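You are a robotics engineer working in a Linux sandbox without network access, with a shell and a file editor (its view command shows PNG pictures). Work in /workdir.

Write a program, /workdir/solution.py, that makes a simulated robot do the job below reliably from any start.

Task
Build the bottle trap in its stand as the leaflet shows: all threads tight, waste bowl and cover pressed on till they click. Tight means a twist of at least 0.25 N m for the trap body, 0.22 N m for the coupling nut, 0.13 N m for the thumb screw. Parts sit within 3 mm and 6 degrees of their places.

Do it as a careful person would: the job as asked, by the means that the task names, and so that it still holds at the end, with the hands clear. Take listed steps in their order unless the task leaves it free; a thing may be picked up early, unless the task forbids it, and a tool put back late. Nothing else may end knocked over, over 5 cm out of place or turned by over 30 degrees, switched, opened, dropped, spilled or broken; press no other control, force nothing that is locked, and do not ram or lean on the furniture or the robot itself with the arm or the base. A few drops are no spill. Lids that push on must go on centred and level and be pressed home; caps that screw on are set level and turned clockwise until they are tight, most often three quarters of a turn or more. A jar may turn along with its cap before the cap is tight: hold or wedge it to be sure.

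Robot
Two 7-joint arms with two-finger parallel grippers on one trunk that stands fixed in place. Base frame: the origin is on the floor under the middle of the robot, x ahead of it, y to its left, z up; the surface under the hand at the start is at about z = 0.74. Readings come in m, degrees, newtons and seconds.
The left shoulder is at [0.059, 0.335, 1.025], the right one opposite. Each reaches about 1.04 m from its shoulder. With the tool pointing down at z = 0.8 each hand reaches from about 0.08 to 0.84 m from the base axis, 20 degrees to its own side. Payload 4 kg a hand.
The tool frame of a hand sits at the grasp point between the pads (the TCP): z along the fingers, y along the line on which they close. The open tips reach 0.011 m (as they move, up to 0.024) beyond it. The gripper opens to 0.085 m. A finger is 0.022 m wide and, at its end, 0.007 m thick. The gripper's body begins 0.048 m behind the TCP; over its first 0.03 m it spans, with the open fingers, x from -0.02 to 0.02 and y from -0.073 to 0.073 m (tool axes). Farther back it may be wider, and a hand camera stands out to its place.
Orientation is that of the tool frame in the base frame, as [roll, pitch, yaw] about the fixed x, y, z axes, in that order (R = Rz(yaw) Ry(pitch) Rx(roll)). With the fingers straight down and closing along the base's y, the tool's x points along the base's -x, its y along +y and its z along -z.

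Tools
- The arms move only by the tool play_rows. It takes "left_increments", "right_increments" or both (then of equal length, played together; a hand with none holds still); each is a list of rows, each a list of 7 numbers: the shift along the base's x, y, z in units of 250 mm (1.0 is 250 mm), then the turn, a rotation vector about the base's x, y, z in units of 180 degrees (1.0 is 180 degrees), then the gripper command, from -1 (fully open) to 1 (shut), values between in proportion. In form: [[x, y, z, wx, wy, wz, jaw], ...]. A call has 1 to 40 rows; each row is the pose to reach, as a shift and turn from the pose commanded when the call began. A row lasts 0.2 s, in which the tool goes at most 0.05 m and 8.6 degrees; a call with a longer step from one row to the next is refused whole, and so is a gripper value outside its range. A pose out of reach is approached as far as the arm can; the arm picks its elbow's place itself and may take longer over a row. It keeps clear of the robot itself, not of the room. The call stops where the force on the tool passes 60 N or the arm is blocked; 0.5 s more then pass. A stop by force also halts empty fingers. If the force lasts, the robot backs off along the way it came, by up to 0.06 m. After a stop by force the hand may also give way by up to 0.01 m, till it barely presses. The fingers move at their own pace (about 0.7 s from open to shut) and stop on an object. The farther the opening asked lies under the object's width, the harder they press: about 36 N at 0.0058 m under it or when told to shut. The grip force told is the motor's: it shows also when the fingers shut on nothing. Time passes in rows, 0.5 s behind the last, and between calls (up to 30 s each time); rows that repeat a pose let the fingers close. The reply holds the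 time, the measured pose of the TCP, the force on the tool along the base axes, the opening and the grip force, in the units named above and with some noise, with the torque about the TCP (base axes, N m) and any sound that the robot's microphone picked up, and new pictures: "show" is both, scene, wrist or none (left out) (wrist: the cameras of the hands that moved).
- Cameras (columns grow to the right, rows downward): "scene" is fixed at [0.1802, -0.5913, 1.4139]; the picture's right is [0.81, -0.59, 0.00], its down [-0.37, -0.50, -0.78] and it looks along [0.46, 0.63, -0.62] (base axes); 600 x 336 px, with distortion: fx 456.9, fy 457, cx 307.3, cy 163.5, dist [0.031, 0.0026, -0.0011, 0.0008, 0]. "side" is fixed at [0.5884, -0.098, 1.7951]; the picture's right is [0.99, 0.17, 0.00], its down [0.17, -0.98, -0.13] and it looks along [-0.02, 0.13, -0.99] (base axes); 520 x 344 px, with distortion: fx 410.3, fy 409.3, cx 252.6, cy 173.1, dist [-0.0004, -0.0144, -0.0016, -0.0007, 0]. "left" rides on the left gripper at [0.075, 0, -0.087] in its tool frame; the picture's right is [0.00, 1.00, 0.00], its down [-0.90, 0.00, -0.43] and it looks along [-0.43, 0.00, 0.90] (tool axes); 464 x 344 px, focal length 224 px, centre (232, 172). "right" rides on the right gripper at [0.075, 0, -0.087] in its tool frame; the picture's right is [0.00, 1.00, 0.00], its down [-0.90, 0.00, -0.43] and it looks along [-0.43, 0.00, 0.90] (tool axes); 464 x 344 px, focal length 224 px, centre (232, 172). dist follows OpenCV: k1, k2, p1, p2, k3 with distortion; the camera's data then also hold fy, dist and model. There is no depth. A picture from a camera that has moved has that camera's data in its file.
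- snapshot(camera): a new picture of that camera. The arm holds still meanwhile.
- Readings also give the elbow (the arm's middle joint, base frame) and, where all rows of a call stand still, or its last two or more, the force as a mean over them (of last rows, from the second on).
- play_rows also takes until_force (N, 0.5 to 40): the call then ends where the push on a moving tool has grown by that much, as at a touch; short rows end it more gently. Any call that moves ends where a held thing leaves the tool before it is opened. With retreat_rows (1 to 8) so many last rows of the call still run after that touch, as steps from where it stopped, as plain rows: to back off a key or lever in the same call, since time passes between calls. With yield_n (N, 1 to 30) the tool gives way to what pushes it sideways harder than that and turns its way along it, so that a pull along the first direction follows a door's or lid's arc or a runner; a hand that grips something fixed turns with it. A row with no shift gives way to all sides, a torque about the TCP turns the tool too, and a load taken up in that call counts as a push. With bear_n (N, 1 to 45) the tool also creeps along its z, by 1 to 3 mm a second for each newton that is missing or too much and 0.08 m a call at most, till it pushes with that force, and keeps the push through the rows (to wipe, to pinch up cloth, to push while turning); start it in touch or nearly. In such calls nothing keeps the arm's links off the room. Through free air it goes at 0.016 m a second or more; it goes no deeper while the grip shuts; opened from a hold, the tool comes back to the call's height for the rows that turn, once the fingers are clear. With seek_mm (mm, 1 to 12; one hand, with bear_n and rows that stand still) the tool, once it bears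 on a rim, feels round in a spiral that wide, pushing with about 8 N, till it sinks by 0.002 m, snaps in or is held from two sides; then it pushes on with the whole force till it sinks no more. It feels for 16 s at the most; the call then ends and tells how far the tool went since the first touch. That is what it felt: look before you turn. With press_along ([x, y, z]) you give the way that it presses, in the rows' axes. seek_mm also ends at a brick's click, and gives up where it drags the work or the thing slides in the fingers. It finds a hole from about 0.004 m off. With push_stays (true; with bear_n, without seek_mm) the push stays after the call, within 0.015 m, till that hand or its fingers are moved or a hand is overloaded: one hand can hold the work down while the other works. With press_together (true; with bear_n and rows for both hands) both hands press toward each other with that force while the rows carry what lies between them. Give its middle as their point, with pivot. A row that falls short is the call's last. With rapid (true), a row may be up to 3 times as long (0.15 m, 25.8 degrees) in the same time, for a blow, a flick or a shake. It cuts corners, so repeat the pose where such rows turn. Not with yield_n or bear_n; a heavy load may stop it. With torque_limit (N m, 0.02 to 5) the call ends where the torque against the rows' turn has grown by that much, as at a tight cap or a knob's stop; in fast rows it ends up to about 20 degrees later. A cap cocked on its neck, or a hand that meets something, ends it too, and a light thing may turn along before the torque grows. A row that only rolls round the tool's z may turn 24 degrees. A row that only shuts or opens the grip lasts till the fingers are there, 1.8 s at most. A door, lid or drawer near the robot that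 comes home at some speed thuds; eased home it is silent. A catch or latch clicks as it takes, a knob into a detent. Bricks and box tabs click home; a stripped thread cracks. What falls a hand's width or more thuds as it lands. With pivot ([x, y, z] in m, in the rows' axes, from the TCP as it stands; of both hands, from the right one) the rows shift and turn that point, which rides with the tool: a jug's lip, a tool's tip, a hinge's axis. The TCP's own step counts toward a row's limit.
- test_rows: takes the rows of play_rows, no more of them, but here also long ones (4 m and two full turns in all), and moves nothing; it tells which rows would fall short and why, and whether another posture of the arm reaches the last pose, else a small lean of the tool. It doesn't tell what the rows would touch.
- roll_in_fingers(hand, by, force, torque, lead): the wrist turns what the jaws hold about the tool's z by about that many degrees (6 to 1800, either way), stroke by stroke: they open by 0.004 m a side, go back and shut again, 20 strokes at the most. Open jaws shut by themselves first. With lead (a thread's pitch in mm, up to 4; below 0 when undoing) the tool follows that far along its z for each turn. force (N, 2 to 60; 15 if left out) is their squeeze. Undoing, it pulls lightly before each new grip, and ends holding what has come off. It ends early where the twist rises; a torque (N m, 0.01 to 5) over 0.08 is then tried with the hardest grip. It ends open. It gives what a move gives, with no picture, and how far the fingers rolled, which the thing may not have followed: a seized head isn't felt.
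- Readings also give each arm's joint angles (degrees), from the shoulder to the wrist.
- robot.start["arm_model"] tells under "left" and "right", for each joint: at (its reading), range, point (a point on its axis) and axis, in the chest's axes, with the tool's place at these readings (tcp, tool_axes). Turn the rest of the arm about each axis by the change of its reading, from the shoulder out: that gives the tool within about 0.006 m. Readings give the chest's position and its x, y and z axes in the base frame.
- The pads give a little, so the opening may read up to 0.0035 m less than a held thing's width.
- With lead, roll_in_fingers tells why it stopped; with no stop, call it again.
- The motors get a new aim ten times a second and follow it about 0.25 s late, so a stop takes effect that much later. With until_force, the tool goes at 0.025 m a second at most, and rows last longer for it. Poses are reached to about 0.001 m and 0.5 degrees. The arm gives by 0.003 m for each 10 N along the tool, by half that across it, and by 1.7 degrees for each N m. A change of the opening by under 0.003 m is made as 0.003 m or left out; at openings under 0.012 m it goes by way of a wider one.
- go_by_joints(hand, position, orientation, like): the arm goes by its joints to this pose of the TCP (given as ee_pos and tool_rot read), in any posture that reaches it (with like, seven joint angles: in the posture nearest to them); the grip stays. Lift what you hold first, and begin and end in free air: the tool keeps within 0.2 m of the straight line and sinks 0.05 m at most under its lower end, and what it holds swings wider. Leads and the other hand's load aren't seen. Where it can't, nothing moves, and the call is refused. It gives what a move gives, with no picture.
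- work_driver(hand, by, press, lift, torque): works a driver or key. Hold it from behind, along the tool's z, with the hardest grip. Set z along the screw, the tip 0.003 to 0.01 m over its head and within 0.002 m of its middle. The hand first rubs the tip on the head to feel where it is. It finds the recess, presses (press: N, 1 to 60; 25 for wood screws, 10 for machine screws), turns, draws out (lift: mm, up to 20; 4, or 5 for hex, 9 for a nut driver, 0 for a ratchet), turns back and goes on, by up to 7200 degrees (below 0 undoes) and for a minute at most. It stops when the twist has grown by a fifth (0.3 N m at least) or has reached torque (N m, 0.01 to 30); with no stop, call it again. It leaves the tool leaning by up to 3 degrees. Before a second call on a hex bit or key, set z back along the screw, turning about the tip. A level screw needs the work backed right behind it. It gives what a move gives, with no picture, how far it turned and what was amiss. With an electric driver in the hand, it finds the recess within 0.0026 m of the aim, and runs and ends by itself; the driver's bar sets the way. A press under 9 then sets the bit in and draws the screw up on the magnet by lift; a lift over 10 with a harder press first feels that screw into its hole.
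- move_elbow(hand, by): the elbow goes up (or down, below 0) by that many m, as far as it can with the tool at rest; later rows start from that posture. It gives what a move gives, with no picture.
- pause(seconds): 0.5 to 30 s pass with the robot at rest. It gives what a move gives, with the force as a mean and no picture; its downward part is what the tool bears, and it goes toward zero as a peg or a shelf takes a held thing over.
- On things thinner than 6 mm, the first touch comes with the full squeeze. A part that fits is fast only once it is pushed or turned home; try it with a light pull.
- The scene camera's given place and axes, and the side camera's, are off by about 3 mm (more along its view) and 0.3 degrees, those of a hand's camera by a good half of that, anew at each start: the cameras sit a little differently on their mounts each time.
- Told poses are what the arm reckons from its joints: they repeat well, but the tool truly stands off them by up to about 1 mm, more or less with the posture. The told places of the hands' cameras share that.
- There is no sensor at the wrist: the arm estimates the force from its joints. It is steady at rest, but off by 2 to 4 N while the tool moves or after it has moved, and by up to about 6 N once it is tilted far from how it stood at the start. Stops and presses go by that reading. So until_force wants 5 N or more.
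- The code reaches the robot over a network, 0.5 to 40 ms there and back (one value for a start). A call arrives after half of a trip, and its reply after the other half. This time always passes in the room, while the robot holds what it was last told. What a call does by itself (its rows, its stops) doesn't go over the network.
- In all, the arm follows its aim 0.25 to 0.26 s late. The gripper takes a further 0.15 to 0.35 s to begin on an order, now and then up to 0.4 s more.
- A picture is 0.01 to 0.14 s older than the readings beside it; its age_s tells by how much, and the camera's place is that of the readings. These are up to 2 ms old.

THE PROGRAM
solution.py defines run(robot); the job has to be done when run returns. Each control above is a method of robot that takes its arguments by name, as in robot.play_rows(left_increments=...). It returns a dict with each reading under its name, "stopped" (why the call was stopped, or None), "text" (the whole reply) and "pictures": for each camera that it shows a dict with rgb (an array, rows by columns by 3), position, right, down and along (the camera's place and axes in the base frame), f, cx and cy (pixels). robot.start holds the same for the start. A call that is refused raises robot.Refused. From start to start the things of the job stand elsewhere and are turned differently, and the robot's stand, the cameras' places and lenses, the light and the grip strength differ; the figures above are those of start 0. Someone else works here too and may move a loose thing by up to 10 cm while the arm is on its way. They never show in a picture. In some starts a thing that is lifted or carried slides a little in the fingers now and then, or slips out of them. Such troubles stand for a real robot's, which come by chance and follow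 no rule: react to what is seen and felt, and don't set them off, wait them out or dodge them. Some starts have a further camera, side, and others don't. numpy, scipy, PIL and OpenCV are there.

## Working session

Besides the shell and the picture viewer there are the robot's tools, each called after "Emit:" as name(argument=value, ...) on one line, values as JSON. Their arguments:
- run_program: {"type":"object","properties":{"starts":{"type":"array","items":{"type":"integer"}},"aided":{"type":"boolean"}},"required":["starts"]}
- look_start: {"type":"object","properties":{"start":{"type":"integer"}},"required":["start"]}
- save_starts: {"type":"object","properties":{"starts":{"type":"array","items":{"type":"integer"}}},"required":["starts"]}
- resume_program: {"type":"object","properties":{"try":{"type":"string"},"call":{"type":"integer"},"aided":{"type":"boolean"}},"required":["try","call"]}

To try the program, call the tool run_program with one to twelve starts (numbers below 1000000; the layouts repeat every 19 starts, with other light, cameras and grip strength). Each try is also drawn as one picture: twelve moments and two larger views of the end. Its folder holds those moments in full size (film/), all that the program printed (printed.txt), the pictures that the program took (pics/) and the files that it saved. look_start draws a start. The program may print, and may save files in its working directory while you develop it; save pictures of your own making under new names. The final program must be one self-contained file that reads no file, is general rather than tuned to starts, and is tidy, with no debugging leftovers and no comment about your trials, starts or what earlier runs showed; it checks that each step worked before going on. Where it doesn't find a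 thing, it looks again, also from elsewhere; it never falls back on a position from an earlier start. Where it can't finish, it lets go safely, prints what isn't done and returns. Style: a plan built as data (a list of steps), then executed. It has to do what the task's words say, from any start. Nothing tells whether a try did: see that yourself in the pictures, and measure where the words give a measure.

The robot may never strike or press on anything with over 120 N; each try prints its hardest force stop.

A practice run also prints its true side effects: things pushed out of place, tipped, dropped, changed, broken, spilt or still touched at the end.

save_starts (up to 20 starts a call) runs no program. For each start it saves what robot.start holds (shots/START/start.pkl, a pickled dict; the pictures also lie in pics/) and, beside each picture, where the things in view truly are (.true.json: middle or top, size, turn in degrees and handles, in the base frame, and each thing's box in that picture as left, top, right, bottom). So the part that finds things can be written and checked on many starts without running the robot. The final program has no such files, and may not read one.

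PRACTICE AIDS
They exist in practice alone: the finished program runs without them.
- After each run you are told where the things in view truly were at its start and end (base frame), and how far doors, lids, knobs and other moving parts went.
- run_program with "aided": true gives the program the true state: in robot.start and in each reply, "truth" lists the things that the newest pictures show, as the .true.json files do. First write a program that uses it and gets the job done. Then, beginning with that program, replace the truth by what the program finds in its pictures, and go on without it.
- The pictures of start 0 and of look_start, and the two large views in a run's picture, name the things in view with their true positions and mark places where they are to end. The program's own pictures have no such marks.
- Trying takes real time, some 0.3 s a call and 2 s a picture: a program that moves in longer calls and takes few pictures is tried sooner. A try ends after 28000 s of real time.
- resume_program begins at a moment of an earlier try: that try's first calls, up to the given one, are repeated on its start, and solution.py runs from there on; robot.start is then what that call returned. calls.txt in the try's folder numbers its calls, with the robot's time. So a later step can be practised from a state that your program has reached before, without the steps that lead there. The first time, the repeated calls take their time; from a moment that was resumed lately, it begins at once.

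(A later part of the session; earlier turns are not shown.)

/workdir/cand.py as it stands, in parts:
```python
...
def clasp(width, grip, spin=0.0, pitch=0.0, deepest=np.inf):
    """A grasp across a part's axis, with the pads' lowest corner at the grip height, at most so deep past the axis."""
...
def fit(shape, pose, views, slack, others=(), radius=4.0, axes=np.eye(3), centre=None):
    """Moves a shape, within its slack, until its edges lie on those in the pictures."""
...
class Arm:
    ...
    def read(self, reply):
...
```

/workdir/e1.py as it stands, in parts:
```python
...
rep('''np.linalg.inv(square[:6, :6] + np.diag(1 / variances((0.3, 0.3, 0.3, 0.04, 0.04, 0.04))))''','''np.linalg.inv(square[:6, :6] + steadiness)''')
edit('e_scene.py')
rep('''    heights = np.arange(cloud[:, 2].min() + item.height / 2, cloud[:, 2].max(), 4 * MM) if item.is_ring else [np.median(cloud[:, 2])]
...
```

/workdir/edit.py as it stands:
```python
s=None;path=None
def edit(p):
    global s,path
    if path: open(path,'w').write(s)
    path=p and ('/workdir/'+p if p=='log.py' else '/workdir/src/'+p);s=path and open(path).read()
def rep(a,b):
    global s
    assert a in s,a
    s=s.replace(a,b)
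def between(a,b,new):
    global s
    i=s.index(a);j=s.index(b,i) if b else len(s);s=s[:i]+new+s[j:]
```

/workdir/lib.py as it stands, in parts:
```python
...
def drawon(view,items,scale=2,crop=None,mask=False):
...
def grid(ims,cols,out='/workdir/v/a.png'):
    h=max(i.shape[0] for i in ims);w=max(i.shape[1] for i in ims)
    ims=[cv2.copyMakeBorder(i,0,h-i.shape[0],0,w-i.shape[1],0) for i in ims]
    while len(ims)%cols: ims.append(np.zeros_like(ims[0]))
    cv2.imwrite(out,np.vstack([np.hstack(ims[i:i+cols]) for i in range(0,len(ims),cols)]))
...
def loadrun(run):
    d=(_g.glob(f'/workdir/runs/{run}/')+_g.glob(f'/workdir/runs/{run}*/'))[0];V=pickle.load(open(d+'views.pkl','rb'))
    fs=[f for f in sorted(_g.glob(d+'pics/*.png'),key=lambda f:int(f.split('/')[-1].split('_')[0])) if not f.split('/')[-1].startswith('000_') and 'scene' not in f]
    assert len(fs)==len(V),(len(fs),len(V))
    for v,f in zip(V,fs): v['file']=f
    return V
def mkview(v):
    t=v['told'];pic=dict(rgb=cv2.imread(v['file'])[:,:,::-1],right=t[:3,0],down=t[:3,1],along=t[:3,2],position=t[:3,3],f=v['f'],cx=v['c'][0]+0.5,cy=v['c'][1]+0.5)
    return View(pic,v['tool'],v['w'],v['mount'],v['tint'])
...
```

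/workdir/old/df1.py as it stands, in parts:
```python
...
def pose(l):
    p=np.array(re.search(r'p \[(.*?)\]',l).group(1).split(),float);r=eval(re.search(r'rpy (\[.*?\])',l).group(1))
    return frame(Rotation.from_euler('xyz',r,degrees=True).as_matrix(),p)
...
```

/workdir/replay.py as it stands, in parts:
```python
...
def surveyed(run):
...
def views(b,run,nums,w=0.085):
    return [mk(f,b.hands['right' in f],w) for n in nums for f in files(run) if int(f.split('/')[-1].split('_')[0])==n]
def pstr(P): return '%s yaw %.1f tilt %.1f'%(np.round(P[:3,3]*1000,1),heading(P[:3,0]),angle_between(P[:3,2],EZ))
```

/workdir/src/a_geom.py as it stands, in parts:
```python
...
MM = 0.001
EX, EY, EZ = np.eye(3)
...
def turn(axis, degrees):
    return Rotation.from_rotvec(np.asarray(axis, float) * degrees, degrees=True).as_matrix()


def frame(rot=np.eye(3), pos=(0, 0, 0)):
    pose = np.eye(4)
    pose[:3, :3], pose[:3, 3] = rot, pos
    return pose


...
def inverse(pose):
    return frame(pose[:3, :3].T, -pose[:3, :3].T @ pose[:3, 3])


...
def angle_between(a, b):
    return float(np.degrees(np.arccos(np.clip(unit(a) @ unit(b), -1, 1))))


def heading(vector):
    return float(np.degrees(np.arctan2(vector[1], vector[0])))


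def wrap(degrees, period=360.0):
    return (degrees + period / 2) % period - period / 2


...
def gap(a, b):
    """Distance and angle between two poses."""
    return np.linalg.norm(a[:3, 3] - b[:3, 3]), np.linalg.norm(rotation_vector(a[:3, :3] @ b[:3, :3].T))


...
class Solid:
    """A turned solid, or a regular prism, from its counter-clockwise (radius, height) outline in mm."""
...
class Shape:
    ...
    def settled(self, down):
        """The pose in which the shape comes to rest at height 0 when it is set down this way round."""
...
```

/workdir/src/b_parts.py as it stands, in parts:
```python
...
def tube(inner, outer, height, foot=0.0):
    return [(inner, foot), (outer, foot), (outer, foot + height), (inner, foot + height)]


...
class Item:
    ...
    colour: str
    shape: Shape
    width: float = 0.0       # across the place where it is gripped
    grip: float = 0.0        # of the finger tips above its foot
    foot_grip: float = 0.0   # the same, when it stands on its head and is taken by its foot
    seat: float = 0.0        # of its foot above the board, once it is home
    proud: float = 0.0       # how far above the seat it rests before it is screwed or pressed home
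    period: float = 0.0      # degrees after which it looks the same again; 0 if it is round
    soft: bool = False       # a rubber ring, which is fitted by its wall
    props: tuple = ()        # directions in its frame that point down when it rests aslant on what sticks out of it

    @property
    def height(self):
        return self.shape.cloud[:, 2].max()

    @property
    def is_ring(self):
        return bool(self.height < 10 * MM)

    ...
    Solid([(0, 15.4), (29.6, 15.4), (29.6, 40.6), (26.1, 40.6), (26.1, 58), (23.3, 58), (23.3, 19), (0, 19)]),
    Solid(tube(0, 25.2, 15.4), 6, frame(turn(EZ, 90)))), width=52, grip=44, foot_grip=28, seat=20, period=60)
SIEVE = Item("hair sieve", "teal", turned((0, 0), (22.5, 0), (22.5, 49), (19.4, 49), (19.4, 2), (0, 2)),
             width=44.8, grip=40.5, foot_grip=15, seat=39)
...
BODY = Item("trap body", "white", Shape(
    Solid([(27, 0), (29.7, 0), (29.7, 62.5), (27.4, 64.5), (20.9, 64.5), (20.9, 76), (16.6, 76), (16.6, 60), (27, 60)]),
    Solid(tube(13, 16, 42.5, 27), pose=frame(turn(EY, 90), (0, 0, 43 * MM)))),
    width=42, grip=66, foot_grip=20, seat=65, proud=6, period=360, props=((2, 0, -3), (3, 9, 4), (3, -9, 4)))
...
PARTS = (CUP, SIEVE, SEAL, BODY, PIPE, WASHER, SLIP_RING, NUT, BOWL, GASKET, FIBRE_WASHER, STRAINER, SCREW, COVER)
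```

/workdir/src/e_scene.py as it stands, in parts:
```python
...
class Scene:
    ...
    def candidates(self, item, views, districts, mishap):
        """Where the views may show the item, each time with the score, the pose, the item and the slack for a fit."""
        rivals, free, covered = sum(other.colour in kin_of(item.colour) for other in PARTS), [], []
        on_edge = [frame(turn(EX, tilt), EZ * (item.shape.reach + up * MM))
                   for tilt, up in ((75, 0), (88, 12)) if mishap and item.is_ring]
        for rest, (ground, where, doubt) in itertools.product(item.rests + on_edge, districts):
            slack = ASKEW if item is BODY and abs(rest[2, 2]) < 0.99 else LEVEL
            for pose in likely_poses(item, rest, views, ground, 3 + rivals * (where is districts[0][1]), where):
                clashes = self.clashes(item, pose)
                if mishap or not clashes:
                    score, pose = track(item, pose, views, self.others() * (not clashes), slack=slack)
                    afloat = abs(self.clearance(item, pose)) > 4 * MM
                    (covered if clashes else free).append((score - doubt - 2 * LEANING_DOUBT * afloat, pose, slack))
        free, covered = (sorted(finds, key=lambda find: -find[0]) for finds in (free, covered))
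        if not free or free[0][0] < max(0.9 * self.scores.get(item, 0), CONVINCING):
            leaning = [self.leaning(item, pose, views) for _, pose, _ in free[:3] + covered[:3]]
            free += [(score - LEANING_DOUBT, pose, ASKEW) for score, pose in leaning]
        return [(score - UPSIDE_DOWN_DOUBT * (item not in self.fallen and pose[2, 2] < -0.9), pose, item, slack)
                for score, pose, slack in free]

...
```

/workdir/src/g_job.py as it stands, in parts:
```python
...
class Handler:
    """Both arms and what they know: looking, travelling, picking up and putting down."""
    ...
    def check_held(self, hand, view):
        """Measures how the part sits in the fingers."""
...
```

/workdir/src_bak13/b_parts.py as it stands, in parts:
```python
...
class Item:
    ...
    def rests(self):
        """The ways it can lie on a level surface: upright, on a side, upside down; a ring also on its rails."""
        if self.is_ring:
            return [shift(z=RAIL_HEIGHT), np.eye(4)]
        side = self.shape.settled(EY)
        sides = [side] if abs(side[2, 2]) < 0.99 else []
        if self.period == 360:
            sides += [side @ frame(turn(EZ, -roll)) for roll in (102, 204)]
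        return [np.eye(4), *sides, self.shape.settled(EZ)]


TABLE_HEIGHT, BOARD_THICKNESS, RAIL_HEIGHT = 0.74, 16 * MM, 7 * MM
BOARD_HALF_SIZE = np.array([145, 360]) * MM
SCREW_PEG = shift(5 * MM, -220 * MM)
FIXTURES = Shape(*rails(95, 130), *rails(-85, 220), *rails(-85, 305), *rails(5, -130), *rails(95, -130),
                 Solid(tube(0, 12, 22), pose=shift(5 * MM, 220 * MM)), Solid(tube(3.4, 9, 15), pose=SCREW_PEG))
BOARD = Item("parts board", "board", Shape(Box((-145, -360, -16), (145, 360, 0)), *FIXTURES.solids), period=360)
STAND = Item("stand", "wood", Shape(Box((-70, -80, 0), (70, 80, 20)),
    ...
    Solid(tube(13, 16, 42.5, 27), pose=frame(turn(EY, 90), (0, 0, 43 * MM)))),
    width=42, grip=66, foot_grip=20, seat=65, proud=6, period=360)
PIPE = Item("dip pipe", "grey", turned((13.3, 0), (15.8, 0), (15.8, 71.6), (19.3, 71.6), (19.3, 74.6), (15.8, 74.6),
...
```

View /workdir/v/b.png

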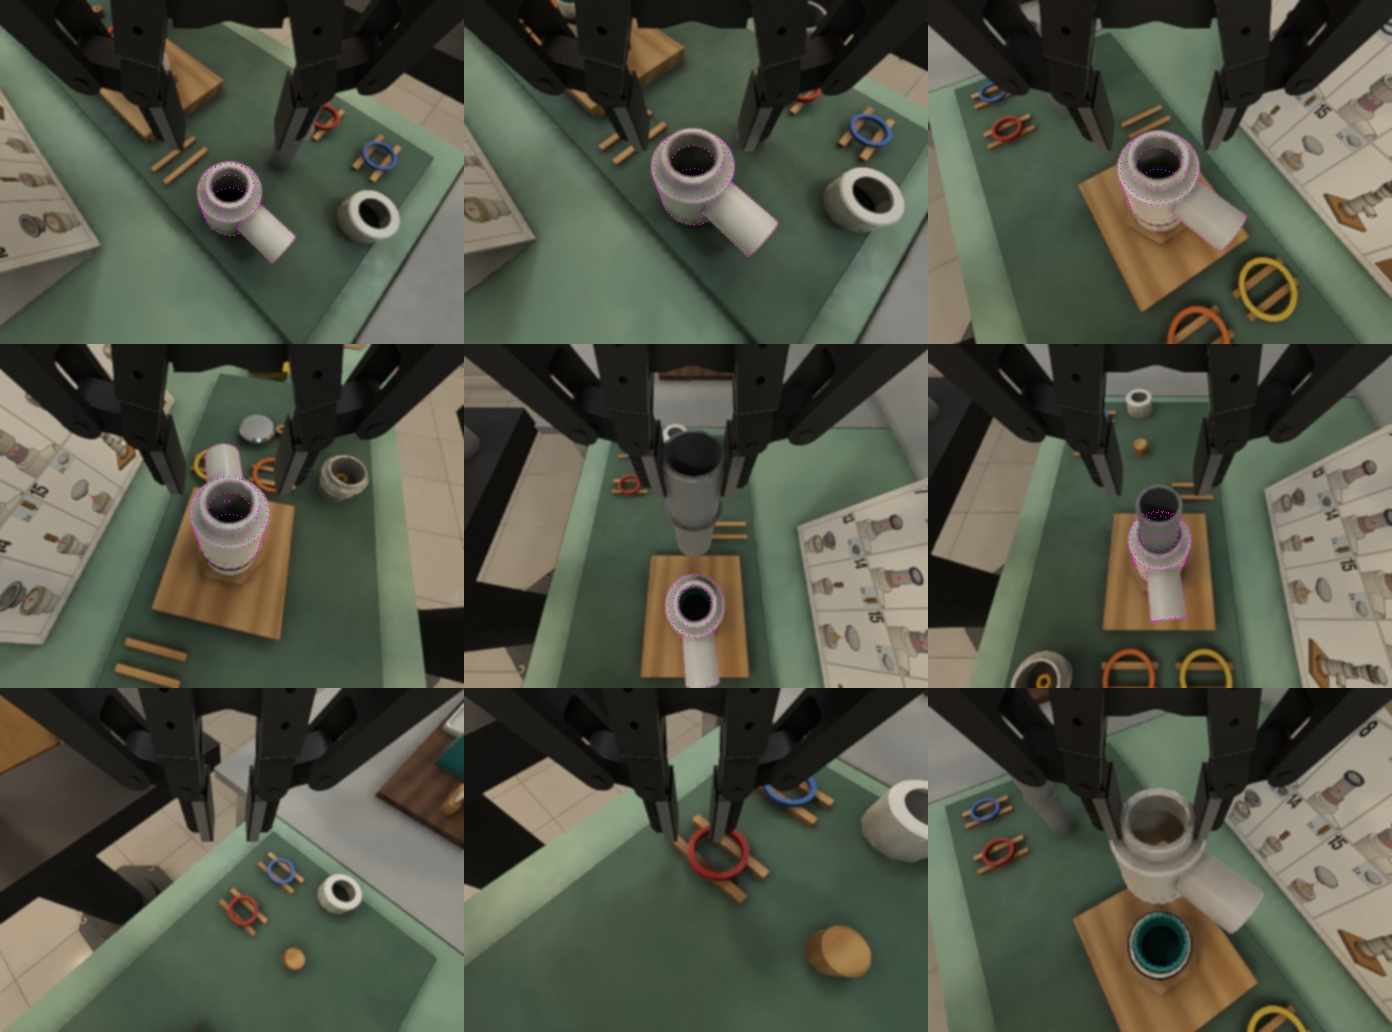

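```bash
cd /workdir; cp src_bak13/a_geom.py src_bak13/b_parts.py src/; cat > e2.py <<'E'
from edit import *
edit('b_parts.py')
rep('''    soft: bool = False       # a rubber ring, which is fitted by its wall
''','''    soft: bool = False       # a rubber ring, which is fitted by its wall
    slants: tuple = ()       # how far and which way it tilts when it is propped on what sticks out of it
''')
rep('''        return [np.eye(4), *sides, self.shape.settled(EZ)]
''','''        return [np.eye(4), *sides, self.shape.settled(EZ)]

    @cached_property
    def landings(self):
        """The further ways it can come to rest after a fall: a ring on its edge, another part aslant."""
        if self.is_ring:
            return [frame(turn(EX, tilt), EZ * (self.shape.reach + up * MM)) for tilt, up in ((75, 0), (88, 12))]
        return [self.shape.settled(turn(EZ, toward) @ turn(EY, -tilt) @ -EZ) for tilt, toward in self.slants]
''')
rep('''width=42, grip=66, foot_grip=20, seat=65, proud=6, period=360)''','''width=42, grip=66, foot_grip=20, seat=65, proud=6, period=360, slants=((34, 0), (114, 72), (114, -72)))''')
rep('''    Solid(tube(0, 25.2, 15.4), 6, frame(turn(EZ, 90)))), width=52, grip=44, foot_grip=28, seat=20, period=60)''','''    Solid(tube(0, 25.2, 15.4), 6, frame(turn(EZ, 90)))),
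    width=52, grip=44, foot_grip=28, seat=20, period=60, slants=((74, 30),))''')
edit('e_scene.py')
rep('''        on_edge = [frame(turn(EX, tilt), EZ * (item.shape.reach + up * MM))
                   for tilt, up in ((75, 0), (88, 12)) if mishap and item.is_ring]
        for rest, (ground, where, doubt) in itertools.product(item.rests + on_edge, districts):''','''        for rest, (ground, where, doubt) in itertools.product(item.rests + item.landings * mishap, districts):''')
edit(None)
E
PYTHONPATH=. python e2.py; python - <<'E'
exec(open('lib.py').read())
for it in PARTS: print(it.name,[ (round(angle_between(r[:3,2],EZ)), round(heading(-r[2,:3])), round(r[2,3]*1000,1)) for r in it.landings])
E
for d in runs/071_*; do echo $d; grep -A40 "place ==== trap body" $d/log.txt | grep -E "pick |check_held|inspect|let_go|confirm" | head -8 | cut -c1-230; done
```

```text
trap cup [(74, 30, np.float64(24.2))]
hair sieve []
cup seal [(75, -90, np.float64(30.0)), (88, -90, np.float64(42.0))]
trap body [(34, 0, np.float64(16.6)), (114, 72, np.float64(52.5)), (114, -72, np.float64(52.5))]
dip pipe []
pipe washer [(75, -90, np.float64(20.5)), (88, -90, np.float64(32.5))]
slip ring [(75, -90, np.float64(20.5)), (88, -90, np.float64(32.5))]
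coupling nut []
waste bowl []
waste gasket [(75, -90, np.float64(30.0)), (88, -90, np.float64(42.0))]
fibre washer [(75, -90, np.float64(30.0)), (88, -90, np.float64(42.0))]
waste strainer []
thumb screw []
waste cover []
runs/071_start137
 270  410.4      pick trap body left pitch 90 w 59 cost 4.0 posture [ 0.63 61.67  1.61] -> [ 0.5  42.36 73.62]
 276  453.0        confirm: 0.81/0.78 [651.  229.8 787.2] yaw 78.3 tilt 91.2 TRUE [693. 241.] yaw 77.0 tilt 90 z [0.741, 0.821]
 279  455.2        confirm: 0.73/0.78 [650.7 230.1 787.2] yaw 78.1 tilt 91.3 TRUE [693. 241.] yaw 77.0 tilt 90 z [0.741, 0.821]
 296  475.3      check_held: in hand [-14.    1.6   8.3] axis [57.3  -0.24 -0.12] | [499.4 133.1 934.4] yaw -11.3 tilt 91.1 TRUE [512.  91.] yaw -12.0 tilt 90 z [0.888, 0.967]
 298  480.2      let_go  part [502.5 134.3 788.4] yaw -11.7 tilt 91.1
 314  502.1      pick trap body right pitch 45 w 42 cost 5.8 posture [ 0.41 37.97 25.26] -> [   0.55   56.26 -122.12]
 339  577.8      pick trap body right pitch 45 w 42 cost 6.8 posture [ 0.41 37.83 24.57] -> [   0.55   56.12 -122.13]
 361  625.7      pick trap body right pitch 45 w 42 cost 7.8 posture [ 0.41 37.81 24.84] -> [   0.55   55.94 -122.15]
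runs/071_start138
 218  318.9      pick trap body left pitch 60 w 42 cost 5.6 posture [ 0.71 76.19 99.88] -> [  0.43  46.94 -17.27]
 225  341.5        confirm: 0.80/0.78 [767.8 125.8 770. ] yaw -178.6 tilt 90.1 TRUE [748. 163.] yaw -180.0 tilt 90 z [0.733, 0.817]
 228  343.8        confirm: 0.78/0.78 [767.1 125.8 770. ] yaw -179.8 tilt 90.1 TRUE [748. 163.] yaw -180.0 tilt 90 z [0.733, 0.817]
 242  365.0      check_held: in hand [70.7 -0.2 54.6] axis [-49.48   0.56 -28.89] | [ 496.9 -161.2  901.1] yaw 30.1 tilt 0.1 TRUE [ 498. -163.] yaw 31.0 tilt 0 z [0.902, 0.978]
 244  370.0      let_go  part [ 496.5 -163.6  755.5] yaw 30.1 tilt 0.1
 260  396.5    pick trap body right pitch 0 w 42 cost 4.3 posture [ 0.49 46.97 -9.52] -> [ 0.68 79.98 99.47]
 264  422.6      confirm: 0.78/0.78 [ 498.3 -164.7  756.3] yaw 30.8 tilt 0.1 TRUE [ 498. -164.] yaw 31.0 tilt 0 z [0.756, 0.832]
 267  425.0      confirm: 0.75/0.78 [ 497.9 -164.6  756.3] yaw 30.8 tilt 0.1 TRUE [ 498. -164.] yaw 31.0 tilt 0 z [0.756, 0.832]
runs/071_start140
 202  304.9    pick trap body left pitch 0 w 42 cost 4.1 posture [  0.61  61.65 -56.37] -> [ 0.65 76.14 85.51]
 207  318.2      confirm: 0.78/0.81 [641.  222.3 756.3] yaw 89.9 tilt 0.1 TRUE [641. 221.] yaw 90.0 tilt 0 z [0.756, 0.832]
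 210  320.4      confirm: 0.75/0.81 [640.8 222.3 756.3] yaw 89.7 tilt 0.1 TRUE [641. 221.] yaw 90.0 tilt 0 z [0.756, 0.832]
 230  345.5    check_held: in hand [-0.3  0.8 88.1] axis [  0.09   0.18 -57.3 ] | [611.1  51.4 861.4] yaw -72.7 tilt 0.2 TRUE [612.  51.] yaw -72.0 tilt 0 z [0.861, 0.937]
 240  356.4    let_go  part [585.6   2.8 827.6] yaw -72.6 tilt 0.1
 244  359.6    inspect: True 0.74 [585.9   2.8 827.1] yaw -72.6 tilt 0.0 vs [585.9   2.5 826.7] TRUE [586.   2.] yaw -72.0 tilt 0 z [0.827, 0.903]
 327  477.2    pick dip pipe left pitch 0 w 32 cost 4.0 posture [ 0.53 55.24  1.71] -> [ 0.66 80.81 57.57]
 332  485.0      confirm: 0.71/0.73 [551.2 221.9 756.3] yaw -14.7 tilt 0.1 TRUE [551. 221.] yaw -90.0 tilt 0 z [0.756, 0.883]
runs/071_start141
 307  492.3      pick trap body left pitch 75 w 42 cost 6.1 posture [ 0.57 35.69  9.77] -> [ 0.48 68.26 16.54]
 313  513.7        confirm: 0.83/0.79 [777.4 196.8 786.7] yaw -106.2 tilt 90.7 TRUE [735. 189.] yaw -107.0 tilt 90 z [0.741, 0.821]
 316  515.9        confirm: 0.83/0.79 [777.4 196.7 786.7] yaw -106.2 tilt 90.7 TRUE [735. 189.] yaw -107.0 tilt 90 z [0.741, 0.821]
 333  539.0      check_held: in hand [75.9 -1.2 35.6] axis [-55.33   0.73 -14.87] | [646.1  22.2 903. ] yaw 90.4 tilt 0.7 TRUE [647.  22.] yaw 90.0 tilt 1 z [0.903, 0.98]
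 335  544.4      let_go  part [646.1  23.7 755.4] yaw 89.9 tilt 0.1
 352  569.7    pick trap body right pitch 0 w 42 cost 5.6 posture [  0.7   80.56 -58.  ] -> [ 0.7  85.87 93.45]
 357  598.5      confirm: 0.81/0.79 [647.5  22.1 756.4] yaw 89.5 tilt 0.0 TRUE [648.  23.] yaw 89.0 tilt 0 z [0.756, 0.832]
 360  600.7      confirm: 0.78/0.79 [647.7  22.1 756.4] yaw 89.5 tilt 0.0 TRUE [648.  23.] yaw 89.0 tilt 0 z [0.756, 0.832]
runs/071_start142
 192  265.8    pick trap body left pitch 0 w 42 cost 4.1 posture [  0.61  61.84 -71.4 ] -> [ 0.66 76.2  70.39]
 195  272.3      confirm: 0.78/0.81 [641.8 220.9 756.3] yaw 89.8 tilt 0.1 TRUE [641. 221.] yaw 90.0 tilt 0 z [0.756, 0.832]
 198  274.6      confirm: 0.77/0.81 [641.9 220.8 756.3] yaw 89.7 tilt 0.1 TRUE [641. 221.] yaw 90.0 tilt 0 z [0.756, 0.832]
 221  301.7    check_held: in hand [ 0.5 -1.6 88.5] axis [ -0.22   0.03 -57.3 ] | [601.   53.4 861.8] yaw -72.2 tilt 0.2 TRUE [601.  54.] yaw -72.0 tilt 0 z [0.861, 0.937]
 225  308.3    let_go  part [587.2  -0.  827.4] yaw -72.8 tilt 0.1
 230  312.2    inspect: True 0.75 [586.9   0.6 827.1] yaw -72.6 tilt 0.1 vs [587.1   0.2 826.7] TRUE [587.   1.] yaw -72.0 tilt 0 z [0.827, 0.903]
 320  447.3    pick dip pipe left pitch 0 w 32 cost 4.2 posture [ 0.59 63.07 -5.39] -> [ 0.67 81.19 57.38]
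 325  457.8      confirm: 0.69/0.63 [631.2 334.3 756.3] yaw 5.2 tilt 0.1 TRUE [630. 334.] yaw 134.0 tilt 0 z [0.756, 0.883]
runs/071_start143
 245  366.6      pick trap body left pitch 90 w 59 cost 3.8 posture [ 0.64 63.34 22.14] -> [ 0.47 38.95 64.6 ]
 249  404.1        confirm: 0.79/0.75 [670.5 308.  787.1] yaw 64.3 tilt 91.2 TRUE [715. 309.] yaw 63.0 tilt 90 z [0.741, 0.821]
 252  406.2        confirm: 0.72/0.75 [670.7 308.  787. ] yaw 64.1 tilt 91.1 TRUE [715. 309.] yaw 63.0 tilt 90 z [0.741, 0.821]
 272  427.0      check_held: in hand [-12.8   1.8   9.8] axis [57.3  -0.42  0.15] | [488.9 198.6 933.9] yaw 5.0 tilt 91.1 TRUE [512. 163.] yaw 5.0 tilt 90 z [0.889, 0.968]
 274  432.1      let_go  part [490.6 201.5 787. ] yaw 4.6 tilt 91.3
 288  450.7      pick trap body left pitch 60 w 42 cost 6.5 posture [   0.59   74.75 -145.28] -> [  0.38  60.55 -13.98]
 292  480.2        confirm: 0.80/0.75 [489.4 202.  787.6] yaw 5.3 tilt 90.9 TRUE [513. 166.] yaw 4.0 tilt 90 z [0.741, 0.821]
 295  482.3        confirm: 0.80/0.75 [489.4 202.2 787.6] yaw 4.9 tilt 91.0 TRUE [513. 166.] yaw 4.0 tilt 90 z [0.741, 0.821]
runs/071_start144
 181  270.1      pick trap body left pitch 90 w 59 cost 4.3 posture [ 0.68 70.57 80.57] -> [  0.53  45.65 -53.87]
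 185  307.7        confirm: 0.82/0.83 [711.2 148.2 788.7] yaw 175.8 tilt 90.8 TRUE [695. 187.] yaw 175.0 tilt 90 z [0.741, 0.821]
 188  309.8        confirm: 0.77/0.83 [711.  147.5 788.6] yaw 175.5 tilt 90.8 TRUE [695. 187.] yaw 175.0 tilt 90 z [0.741, 0.821]
 207  327.8    let_go  part [712.6 146.  828.7] yaw 175.5 tilt 91.0
 214  337.4      pick trap body left pitch 90 w 59 cost 4.7 posture [  0.69  75.76 -99.4 ] -> [ 0.5  42.65 66.65]
 234  414.6      pick trap body left pitch 90 w 59 cost 5.3 posture [ 0.68 70.55 79.05] -> [  0.54  46.54 -25.05]
 237  448.7        confirm: 0.81/0.83 [711.5 142.3 788.4] yaw 176.8 tilt 91.1 TRUE [694. 181.] yaw 176.0 tilt 90 z [0.741, 0.821]
 240  450.9        confirm: 0.80/0.83 [711.3 141.9 788.3] yaw 176.6 tilt 91.1 TRUE [694. 181.] yaw 176.0 tilt 90 z [0.741, 0.821]
runs/071_start145
 210  304.1    pick trap body left pitch 0 w 42 cost 4.1 posture [  0.61  61.88 -71.32] -> [ 0.65 76.11 70.42]
 214  315.4      confirm: 0.76/0.76 [640.1 221.1 756.4] yaw 89.8 tilt 0.1 TRUE [641. 221.] yaw 90.0 tilt 0 z [0.756, 0.832]
 217  318.4      confirm: 0.74/0.76 [640.2 220.8 756.4] yaw 89.7 tilt 0.1 TRUE [641. 221.] yaw 90.0 tilt 0 z [0.756, 0.832]
 240  344.9    check_held: in hand [ 1.   1.2 88.7] axis [  0.25   0.1  -57.3 ] | [596.3  52.9 860.4] yaw -72.8 tilt 0.0 TRUE [597.  52.] yaw -73.0 tilt 0 z [0.861, 0.937]
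 246  352.8    let_go  part [584.7   0.6 826.8] yaw -72.8 tilt 0.1
 250  356.0    inspect: True 0.73 [584.8   0.9 827. ] yaw -72.7 tilt 0.3 vs [585.1   0.7 826.7] TRUE [586.   1.] yaw -73.0 tilt 0 z [0.827, 0.903]
 358  491.2    pick dip pipe left pitch 0 w 32 cost 3.9 posture [ 0.52 53.7  -6.34] -> [ 0.66 80.73 57.4 ]
 363  498.3      confirm: 0.67/0.66 [545.5 275.  756.3] yaw -0.7 tilt 0.1 TRUE [546. 275.] yaw 95.0 tilt 0 z [0.756, 0.883]
runs/071_start146
 259  391.1      pick trap body left pitch 90 w 59 cost 3.7 posture [  0.6   55.67 -52.89] -> [  0.46  37.36 -38.72]
 265  433.7        confirm: 0.78/0.80 [659.6 286.5 785.9] yaw -42.9 tilt 90.0 TRUE [648. 246.] yaw -43.0 tilt 90 z [0.741, 0.821]
 268  435.9        confirm: 0.74/0.80 [659.4 286.7 785.9] yaw -42.6 tilt 90.0 TRUE [648. 246.] yaw -43.0 tilt 90 z [0.741, 0.821]
 288  456.4      check_held: in hand [15.2  0.4  9.3] axis [-57.3   -0.05  -0.07] | [492.7 172.1 933.1] yaw -73.2 tilt 89.6 TRUE [460. 141.] yaw -75.0 tilt 90 z [0.889, 0.968]
 290  462.3      let_go  part [494.1 172.6 786.3] yaw -73.2 tilt 89.9
 307  487.9      pick trap body right pitch 75 w 42 cost 4.4 posture [ 0.54 35.45 59.  ] -> [  0.6   82.94 -37.66]
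 313  524.6        confirm: 0.83/0.80 [492.1 169.9 788.6] yaw -73.5 tilt 91.8 TRUE [461. 142.] yaw -74.0 tilt 90 z [0.741, 0.821]
 316  527.6        confirm: 0.84/0.80 [492.3 170.  788.6] yaw -73.6 tilt 91.9 TRUE [461. 142.] yaw -74.0 tilt 90 z [0.741, 0.821]
runs/071_start147
 213  308.3      pick trap body left pitch 120 w 59 cost 4.7 posture [  0.57  52.81 -67.98] -> [  0.44  45.73 -48.53]
 218  345.9        confirm: 0.83/0.71 [648.5 381.6 787.7] yaw 21.3 tilt 91.2 TRUE [682. 349.] yaw 21.0 tilt 90 z [0.729, 0.825]
 221  348.0        confirm: 0.77/0.71 [648.4 381.7 787.5] yaw 21.5 tilt 91.2 TRUE [682. 349.] yaw 21.0 tilt 90 z [0.729, 0.825]
 235  364.2      check_held: in hand [ 3.1 -0.4 12.4] axis [-49.51   0.25  28.84] | [476.4 185.  947.2] yaw -7.5 tilt 90.9 TRUE [490. 140.] yaw -7.0 tilt 90 z [0.89, 0.985]
 237  369.2      let_go  part [478.1 185.1 798. ] yaw -7.6 tilt 90.8
 253  389.7      pick trap body right pitch 75 w 42 cost 4.4 posture [  0.53  33.61 -53.42] -> [  0.6   82.79 -37.5 ]
 259  425.5        confirm: 0.85/0.71 [476.2 181.5 788.9] yaw -9.0 tilt 91.5 TRUE [491. 140.] yaw -10.0 tilt 90 z [0.741, 0.821]
 262  427.6        confirm: 0.85/0.71 [476.2 181.5 788.9] yaw -9.0 tilt 91.5 TRUE [491. 140.] yaw -10.0 tilt 90 z [0.741, 0.821]
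```

```bash
cd /workdir; cat > r4.py <<'E'
exec(open('replay.py').read())
def spinfit(pose,view): return fit(BODY.shape,pose,[view],(0.5,0.5,0.3,0.1,0.1,4),radius=4,axes=pose[:3,:3],centre=pose[:3,3])
for d in sorted(_g.glob('runs/07[1]_*'))+sorted(_g.glob('runs/06[5-8]_*')):
    try: V=loadrun(d.split('/')[1])
    except Exception as e: continue
    for v in V:
        if v['held']=='trap body':
            view=mkview(v);h=type('H',(),{})();h.held=BODY;h.in_hand=v['in_hand'];h.width=v['w'];h.holds=lambda:True
            Handler.check_held(None,h,view);P=view.tool@h.in_hand;Q=spinfit(P,view)
            t=v['truth'].get('trap body',{})
            print(d[5:],'tilt %.0f'%angle_between(P[:3,2],EZ),'pitch %.0f'%angle_between(h.in_hand[:3,2],-EZ),'outlet %.0f'%heading(h.in_hand[:3,0]),'yaw %.1f -> %.1f'%(heading(P[:3,0]),heading(Q[:3,0])),'true',t.get('yaw'),'moved %.1f mm %.1f deg'%(gap(P,Q)[0]*1000,gap(P,Q)[1]))
E
cat > r5.py <<'E'
exec(open('replay.py').read())
run='073_start159';b=surveyed(run);sc=b.scene;hand=b.hands[0]
v=views(b,run,[242],0.052)[0];P0=fit(BODY.shape,sc.poses[BODY],[v],(3,3,0.5,0.3,0.3,12))
spin=wrap(heading(v.tool[:3,0])-heading(P0[:3,0]));print('spin',spin)
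view=views(b,run,[267],0.042)[0]
gs=[clasp(0.042,0.066,s) for s in np.arange(0,360,15)]
g=min(gs,key=lambda g:abs(wrap(heading(g.tool[:3,0])-spin)));print(heading(g.tool[:3,0]))
hand.held,hand.in_hand,hand.width,hand.held_width=BODY,inverse(g.tool),0.042,0.042
print(pstr(view.tool@hand.in_hand))
b.check_held(hand,view);P=view.tool@hand.in_hand;print(pstr(P))
Q=fit(BODY.shape,P,[view],(0.5,0.5,0.3,0.1,0.1,4),radius=4,axes=P[:3,:3],centre=P[:3,3]);print(pstr(Q))
Q=fit(BODY.shape,Q,[view],(0.5,0.5,0.3,0.1,0.1,4),radius=4,axes=P[:3,:3],centre=P[:3,3]);print(pstr(Q))
grid([drawon(view,[(BODY.shape,x)],3,(130,60,350,260)) for x in (P,Q)],2)
E
python r4.py > o0.txt & python r5.py > o1.txt; wait; cat o0.txt o1.txt; sed -n 205,250p runs/073_start159/calls.txt | tr '\n' ';'
```

```text
071_start137 tilt 91 pitch 90 outlet -90 yaw -11.3 -> -11.3 true -12.0 moved 0.1 mm 0.3 deg
071_start137 tilt 0 pitch 45 outlet -82 yaw 179.8 -> 180.0 true 180.0 moved 0.2 mm 0.1 deg
071_start137 tilt 0 pitch 0 outlet 165 yaw -73.3 -> -73.2 true -73.0 moved 0.1 mm 0.1 deg
071_start138 tilt 0 pitch 60 outlet 82 yaw 30.1 -> 30.5 true 31.0 moved 0.2 mm 0.3 deg
071_start138 tilt 0 pitch 0 outlet 0 yaw -72.8 -> -72.8 true -73.0 moved 0.1 mm 0.0 deg
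071_start140 tilt 0 pitch 0 outlet -45 yaw -72.7 -> -72.8 true -72.0 moved 0.2 mm 0.1 deg
071_start141 tilt 1 pitch 75 outlet 92 yaw 90.4 -> 88.0 true 90.0 moved 0.3 mm 2.4 deg
071_start141 tilt 0 pitch 0 outlet -0 yaw -72.7 -> -72.6 true -73.0 moved 0.2 mm 0.1 deg
071_start142 tilt 0 pitch 0 outlet -31 yaw -72.2 -> -72.1 true -72.0 moved 0.1 mm 0.2 deg
071_start143 tilt 91 pitch 90 outlet -90 yaw 5.0 -> 4.9 true 5.0 moved 0.3 mm 0.9 deg
071_start143 tilt 0 pitch 60 outlet 97 yaw -0.2 -> 0.2 true 2.0 moved 0.2 mm 0.4 deg
071_start143 tilt 0 pitch 0 outlet -45 yaw -72.5 -> -72.5 true -72.0 moved 0.1 mm 0.1 deg
071_start144 tilt 91 pitch 90 outlet 90 yaw -93.5 -> -93.5 true -95.0 moved 0.1 mm 0.0 deg
071_start144 tilt 0 pitch 60 outlet 97 yaw -179.9 -> 180.0 true -179.0 moved 0.4 mm 0.1 deg
071_start144 tilt 0 pitch 0 outlet 165 yaw -72.9 -> -72.9 true -73.0 moved 0.0 mm 0.0 deg
071_start145 tilt 0 pitch 0 outlet -30 yaw -72.8 -> -72.7 true -73.0 moved 0.2 mm 0.1 deg
071_start146 tilt 90 pitch 90 outlet 90 yaw -73.2 -> -73.2 true -75.0 moved 0.2 mm 0.0 deg
071_start146 tilt 0 pitch 75 outlet 93 yaw 60.2 -> 60.3 true 61.0 moved 0.1 mm 0.1 deg
071_start146 tilt 0 pitch 0 outlet -31 yaw -72.4 -> -72.2 true -72.0 moved 0.1 mm 0.2 deg
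071_start147 tilt 91 pitch 120 outlet 77 yaw -7.5 -> -7.5 true -7.0 moved 0.2 mm 0.1 deg
071_start147 tilt 0 pitch 75 outlet 93 yaw 60.1 -> 60.4 true 62.0 moved 0.2 mm 0.3 deg
071_start147 tilt 0 pitch 0 outlet -30 yaw -72.7 -> -72.7 true -73.0 moved 0.2 mm 0.1 deg
065_start78 tilt 0 pitch 0 outlet -15 yaw -73.0 -> -73.0 true -73.0 moved 0.2 mm 0.0 deg
065_start79 tilt 91 pitch 90 outlet 90 yaw -92.4 -> -92.4 true -92.0 moved 0.1 mm 0.0 deg
065_start79 tilt 0 pitch 60 outlet 96 yaw 179.9 -> 179.9 true -179.0 moved 0.2 mm 0.0 deg
065_start79 tilt 0 pitch 0 outlet 165 yaw -73.1 -> -73.1 true -73.0 moved 0.0 mm 0.0 deg
065_start80 tilt 91 pitch 90 outlet -90 yaw -11.6 -> -11.6 true -14.0 moved 0.1 mm 0.0 deg
065_start80 tilt 0 pitch 45 outlet -82 yaw -179.8 -> -179.7 true -180.0 moved 0.1 mm 0.1 deg
065_start80 tilt 0 pitch 0 outlet -165 yaw -73.0 -> -73.0 true -73.0 moved 0.2 mm 0.0 deg
065_start81 tilt 180 pitch 162 outlet -109 yaw 65.0 -> 64.9 true 64.0 moved 0.2 mm 0.1 deg
065_start81 tilt 90 pitch 180 outlet -50 yaw 179.9 -> 179.9 true -180.0 moved 0.2 mm 0.1 deg
065_start81 tilt 0 pitch 0 outlet 140 yaw 179.8 -> -179.8 true -180.0 moved 0.2 mm 0.4 deg
065_start81 tilt 3 pitch 3 outlet 150 yaw -73.1 -> -73.0 true -73.0 moved 0.2 mm 0.1 deg
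065_start82 tilt 91 pitch 75 outlet -84 yaw -36.6 -> -36.6 true -37.0 moved 0.1 mm 0.5 deg
065_start82 tilt 1 pitch 75 outlet 93 yaw 60.1 -> 60.5 true 62.0 moved 0.1 mm 0.5 deg
065_start82 tilt 0 pitch 0 outlet -30 yaw -73.0 -> -72.9 true -73.0 moved 0.1 mm 0.1 deg
065_start84 tilt 0 pitch 75 outlet 93 yaw 90.2 -> 90.5 true 90.0 moved 0.2 mm 0.3 deg
065_start84 tilt 0 pitch 0 outlet -0 yaw -72.8 -> -72.8 true -73.0 moved 0.1 mm 0.0 deg
065_start85 tilt 0 pitch 0 outlet -30 yaw -73.1 -> -73.1 true -73.0 moved 0.2 mm 0.0 deg
065_start86 tilt 91 pitch 90 outlet -90 yaw 4.5 -> 4.5 true 4.0 moved 0.2 mm 0.6 deg
065_start86 tilt 0 pitch 60 outlet 96 yaw 0.1 -> 2.3 true 1.0 moved 0.3 mm 2.2 deg
065_start86 tilt 0 pitch 0 outlet -15 yaw -73.3 -> -74.2 true -75.0 moved 0.2 mm 1.0 deg
065_start87 tilt 90 pitch 90 outlet 90 yaw -64.8 -> -64.8 true -66.0 moved 0.0 mm 0.0 deg
065_start87 tilt 0 pitch 45 outlet -81 yaw -179.7 -> -179.5 true -180.0 moved 0.2 mm 0.2 deg
065_start87 tilt 0 pitch 0 outlet 165 yaw -73.1 -> -73.1 true -73.0 moved 0.1 mm 0.0 deg
065_start88 tilt 4 pitch 4 outlet -31 yaw -72.7 -> -71.7 true -70.0 moved 0.4 mm 0.9 deg
066_start89 tilt 90 pitch 75 outlet -87 yaw -13.5 -> -13.5 true -13.0 moved 0.2 mm 0.9 deg
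066_start89 tilt 0 pitch 75 outlet 94 yaw 59.9 -> 59.9 true 61.0 moved 0.1 mm 0.1 deg
066_start89 tilt 0 pitch 0 outlet -30 yaw -72.3 -> -72.9 true -72.0 moved 0.5 mm 0.6 deg
066_start90 tilt 90 pitch 120 outlet 79 yaw -8.6 -> -8.6 true -8.0 moved 0.3 mm 3.7 deg
066_start90 tilt 0 pitch 75 outlet 93 yaw 30.2 -> 30.3 true 32.0 moved 0.0 mm 0.1 deg
066_start90 tilt 0 pitch 0 outlet -45 yaw -72.9 -> -72.8 true -73.0 moved 0.3 mm 0.0 deg
066_start90 tilt 1 pitch 45 outlet -82 yaw -29.1 -> -28.8 true -29.0 moved 0.2 mm 0.3 deg
066_start90 tilt 0 pitch 0 outlet 15 yaw -72.4 -> -72.3 true -73.0 moved 0.0 mm 0.1 deg
066_start91 tilt 92 pitch 90 outlet -90 yaw 7.6 -> 7.6 true 7.0 moved 0.1 mm 0.1 deg
066_start91 tilt 0 pitch 75 outlet 93 yaw 60.0 -> 60.2 true 61.0 moved 0.1 mm 0.2 deg
066_start91 tilt 0 pitch 0 outlet -30 yaw -72.4 -> -72.3 true -72.0 moved 0.1 mm 0.1 deg
066_start92 tilt 0 pitch 75 outlet 95 yaw -0.3 -> 0.5 true -1.0 moved 0.1 mm 0.9 deg
066_start92 tilt 0 pitch 0 outlet -15 yaw -72.9 -> -72.9 true -73.0 moved 0.0 mm 0.0 deg
066_start93 tilt 1 pitch 75 outlet 97 yaw 0.1 -> -1.4 true -1.0 moved 0.1 mm 1.5 deg
066_start93 tilt 0 pitch 0 outlet -45 yaw -72.6 -> -71.8 true -68.0 moved 0.3 mm 0.9 deg
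066_start94 tilt 90 pitch 90 outlet 90 yaw -65.0 -> -65.0 true -65.0 moved 0.1 mm 0.0 deg
066_start94 tilt 0 pitch 45 outlet -80 yaw -29.9 -> -27.8 true -27.0 moved 0.0 mm 2.1 deg
066_start94 tilt 0 pitch 0 outlet -45 yaw -73.1 -> -73.1 true -72.0 moved 0.2 mm 0.0 deg
066_start95 tilt 0 pitch 0 outlet -30 yaw -72.3 -> -72.2 true -72.0 moved 0.1 mm 0.1 deg
066_start96 tilt 0 pitch 0 outlet -60 yaw -73.1 -> -72.9 true -73.0 moved 0.4 mm 0.2 deg
066_start97 tilt 0 pitch 75 outlet 93 yaw 0.1 -> 3.3 true 1.0 moved 0.3 mm 3.2 deg
066_start97 tilt 0 pitch 0 outlet -15 yaw -73.1 -> -73.0 true -73.0 moved 0.1 mm 0.0 deg
066_start98 tilt 90 pitch 90 outlet 90 yaw -93.1 -> -93.1 true -93.0 moved 0.0 mm 0.1 deg
066_start98 tilt 0 pitch 60 outlet 96 yaw -179.9 -> -179.7 true -179.0 moved 0.1 mm 0.2 deg
066_start98 tilt 0 pitch 0 outlet 165 yaw -73.0 -> -73.0 true -73.0 moved 0.1 mm 0.0 deg
067_start101 tilt 91 pitch 90 outlet 90 yaw -69.4 -> -69.4 true -71.0 moved 0.1 mm 0.4 deg
067_start101 tilt 1 pitch 44 outlet -82 yaw 30.4 -> 30.7 true 31.0 moved 0.3 mm 0.3 deg
067_start101 tilt 0 pitch 0 outlet -16 yaw -72.7 -> -72.7 true -73.0 moved 0.1 mm 0.0 deg
067_start102 tilt 0 pitch 0 outlet -45 yaw -73.0 -> -73.1 true -73.0 moved 0.2 mm 0.1 deg
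067_start103 tilt 0 pitch 75 outlet 93 yaw 90.0 -> 90.1 true 89.0 moved 0.4 mm 0.2 deg
067_start103 tilt 0 pitch 0 outlet -0 yaw -72.8 -> -72.8 true -73.0 moved 0.2 mm 0.0 deg
067_start104 tilt 0 pitch 0 outlet -29 yaw -73.6 -> -73.2 true -72.0 moved 0.2 mm 0.4 deg
067_start105 tilt 91 pitch 90 outlet -90 yaw 3.2 -> 3.1 true 1.0 moved 0.1 mm 1.2 deg
067_start105 tilt 0 pitch 60 outlet 95 yaw 0.3 -> 2.5 true 1.0 moved 0.2 mm 2.2 deg
067_start105 tilt 0 pitch 0 outlet -14 yaw -73.5 -> -73.5 true -73.0 moved 0.1 mm 0.0 deg
067_start106 tilt 91 pitch 90 outlet 91 yaw -64.8 -> -64.8 true -65.0 moved 0.1 mm 0.3 deg
067_start106 tilt 0 pitch 45 outlet -81 yaw -179.5 -> -178.6 true -179.0 moved 0.2 mm 0.9 deg
067_start106 tilt 0 pitch 0 outlet 165 yaw -73.1 -> -73.0 true -73.0 moved 0.2 mm 0.0 deg
067_start107 tilt 0 pitch 0 outlet -30 yaw -72.6 -> -72.5 true -72.0 moved 0.2 mm 0.1 deg
067_start108 tilt 90 pitch 90 outlet 90 yaw -72.8 -> -72.8 true -72.0 moved 0.0 mm 0.4 deg
067_start108 tilt 0 pitch 75 outlet 93 yaw 30.2 -> 30.4 true 32.0 moved 0.0 mm 0.3 deg
067_start108 tilt 0 pitch 0 outlet -14 yaw -73.6 -> -73.7 true -73.0 moved 0.1 mm 0.0 deg
067_start109 tilt 91 pitch 120 outlet 77 yaw -7.5 -> -7.5 true -9.0 moved 0.2 mm 0.2 deg
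067_start109 tilt 0 pitch 75 outlet 94 yaw 60.0 -> 60.7 true 62.0 moved 0.1 mm 0.7 deg
067_start109 tilt 0 pitch 0 outlet -31 yaw -72.6 -> -72.4 true -72.0 moved 0.0 mm 0.3 deg
068_start110 tilt 91 pitch 90 outlet -90 yaw 7.6 -> 7.6 true 8.0 moved 0.2 mm 1.5 deg
068_start110 tilt 0 pitch 75 outlet 93 yaw 59.9 -> 59.8 true 61.0 moved 0.2 mm 0.1 deg
068_start110 tilt 0 pitch 0 outlet -30 yaw -73.2 -> -73.2 true -73.0 moved 0.1 mm 0.0 deg
068_start111 tilt 0 pitch 75 outlet 94 yaw 0.0 -> 0.2 true 1.0 moved 0.1 mm 0.2 deg
068_start111 tilt 0 pitch 0 outlet -15 yaw -72.6 -> -72.6 true -73.0 moved 0.2 mm 0.0 deg
068_start112 tilt 1 pitch 75 outlet 94 yaw 30.2 -> 28.6 true 19.0 moved 0.2 mm 1.5 deg
068_start112 tilt 0 pitch 0 outlet -15 yaw -73.1 -> -73.1 true -73.0 moved 0.1 mm 0.0 deg
068_start113 tilt 90 pitch 90 outlet 90 yaw -64.9 -> -64.9 true -67.0 moved 0.1 mm 0.0 deg
068_start113 tilt 0 pitch 45 outlet -81 yaw -29.9 -> -29.9 true -29.0 moved 0.0 mm 0.0 deg
068_start113 tilt 0 pitch 0 outlet -15 yaw -72.8 -> -72.8 true -72.0 moved 0.2 mm 0.1 deg
068_start114 tilt 0 pitch 0 outlet -31 yaw -71.6 -> -71.2 true -71.0 moved 0.2 mm 0.5 deg
068_start115 tilt 0 pitch 0 outlet -60 yaw -73.0 -> -72.9 true -73.0 moved 0.2 mm 0.1 deg
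068_start116 tilt 1 pitch 75 outlet 93 yaw 0.2 -> 1.3 true 1.0 moved 0.1 mm 1.1 deg
068_start116 tilt 0 pitch 0 outlet -15 yaw -72.9 -> -72.9 true -73.0 moved 0.2 mm 0.1 deg
068_start117 tilt 91 pitch 90 outlet 91 yaw -93.2 -> -93.2 true -94.0 moved 0.1 mm 0.0 deg
068_start117 tilt 0 pitch 45 outlet -81 yaw -179.7 -> -179.4 true -180.0 moved 0.2 mm 0.3 deg
068_start117 tilt 0 pitch 0 outlet 165 yaw -73.2 -> -73.2 true -73.0 moved 0.1 mm 0.1 deg
068_start118 tilt 91 pitch 90 outlet -90 yaw -11.3 -> -11.3 true -13.0 moved 0.1 mm 0.2 deg
068_start118 tilt 0 pitch 45 outlet -82 yaw 179.8 -> 179.8 true 180.0 moved 0.1 mm 0.0 deg
068_start118 tilt 0 pitch 0 outlet 165 yaw -73.2 -> -73.3 true -73.0 moved 0.2 mm 0.0 deg
068_start119 tilt 0 pitch 75 outlet 87 yaw 59.6 -> 58.8 true 58.0 moved 0.2 mm 0.8 deg
068_start119 tilt 0 pitch 0 outlet -0 yaw -72.2 -> -72.2 true -72.0 moved 0.1 mm 0.0 deg
spin -44.83534972179922
-45.000000000000014
[614.   51.6 861.5] yaw -76.0 tilt 0.4
[614.   51.6 861.4] yaw -75.9 tilt 0.4
[614.2  51.9 861.5] yaw -73.5 tilt 0.4
[614.2  52.  861.5] yaw -71.5 tilt 0.4
205 295.8 s snapshot;206 302.0 s play_rows;207 305.5 s play_rows;208 309.3 s play_rows;209 310.2 s play_rows;210 311.2 s pause;211 311.2 s snapshot;212 312.3 s play_rows;213 313.3 s pause;214 313.3 s snapshot;215 314.2 s play_rows;216 314.9 s play_rows;217 315.6 s play_rows;218 316.3 s play_rows;219 317.1 s play_rows;220 317.8 s play_rows;221 318.5 s play_rows;222 319.9 s play_rows;223 320.6 s play_rows;224 321.3 s play_rows;225 322.0 s play_rows;226 322.7 s play_rows;227 323.4 s play_rows;228 324.1 s play_rows;229 324.8 s play_rows;230 326.6 s play_rows;231 328.0 s play_rows;232 331.6 s play_rows;233 335.2 s play_rows;234 338.3 s play_rows;235 339.0 s play_rows;236 340.0 s pause;237 340.0 s snapshot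;238 342.0 s play_rows;239 342.7 s play_rows;240 343.4 s play_rows;241 344.2 s play_rows;242 344.9 s play_rows;243 345.6 s play_rows;244 346.3 s play_rows;245 347.0 s play_rows;246 347.7 s play_rows;247 350.6 s play_rows;248 351.4 s play_rows;249 352.5 s play_rows;250 353.4 s play_rows;
```

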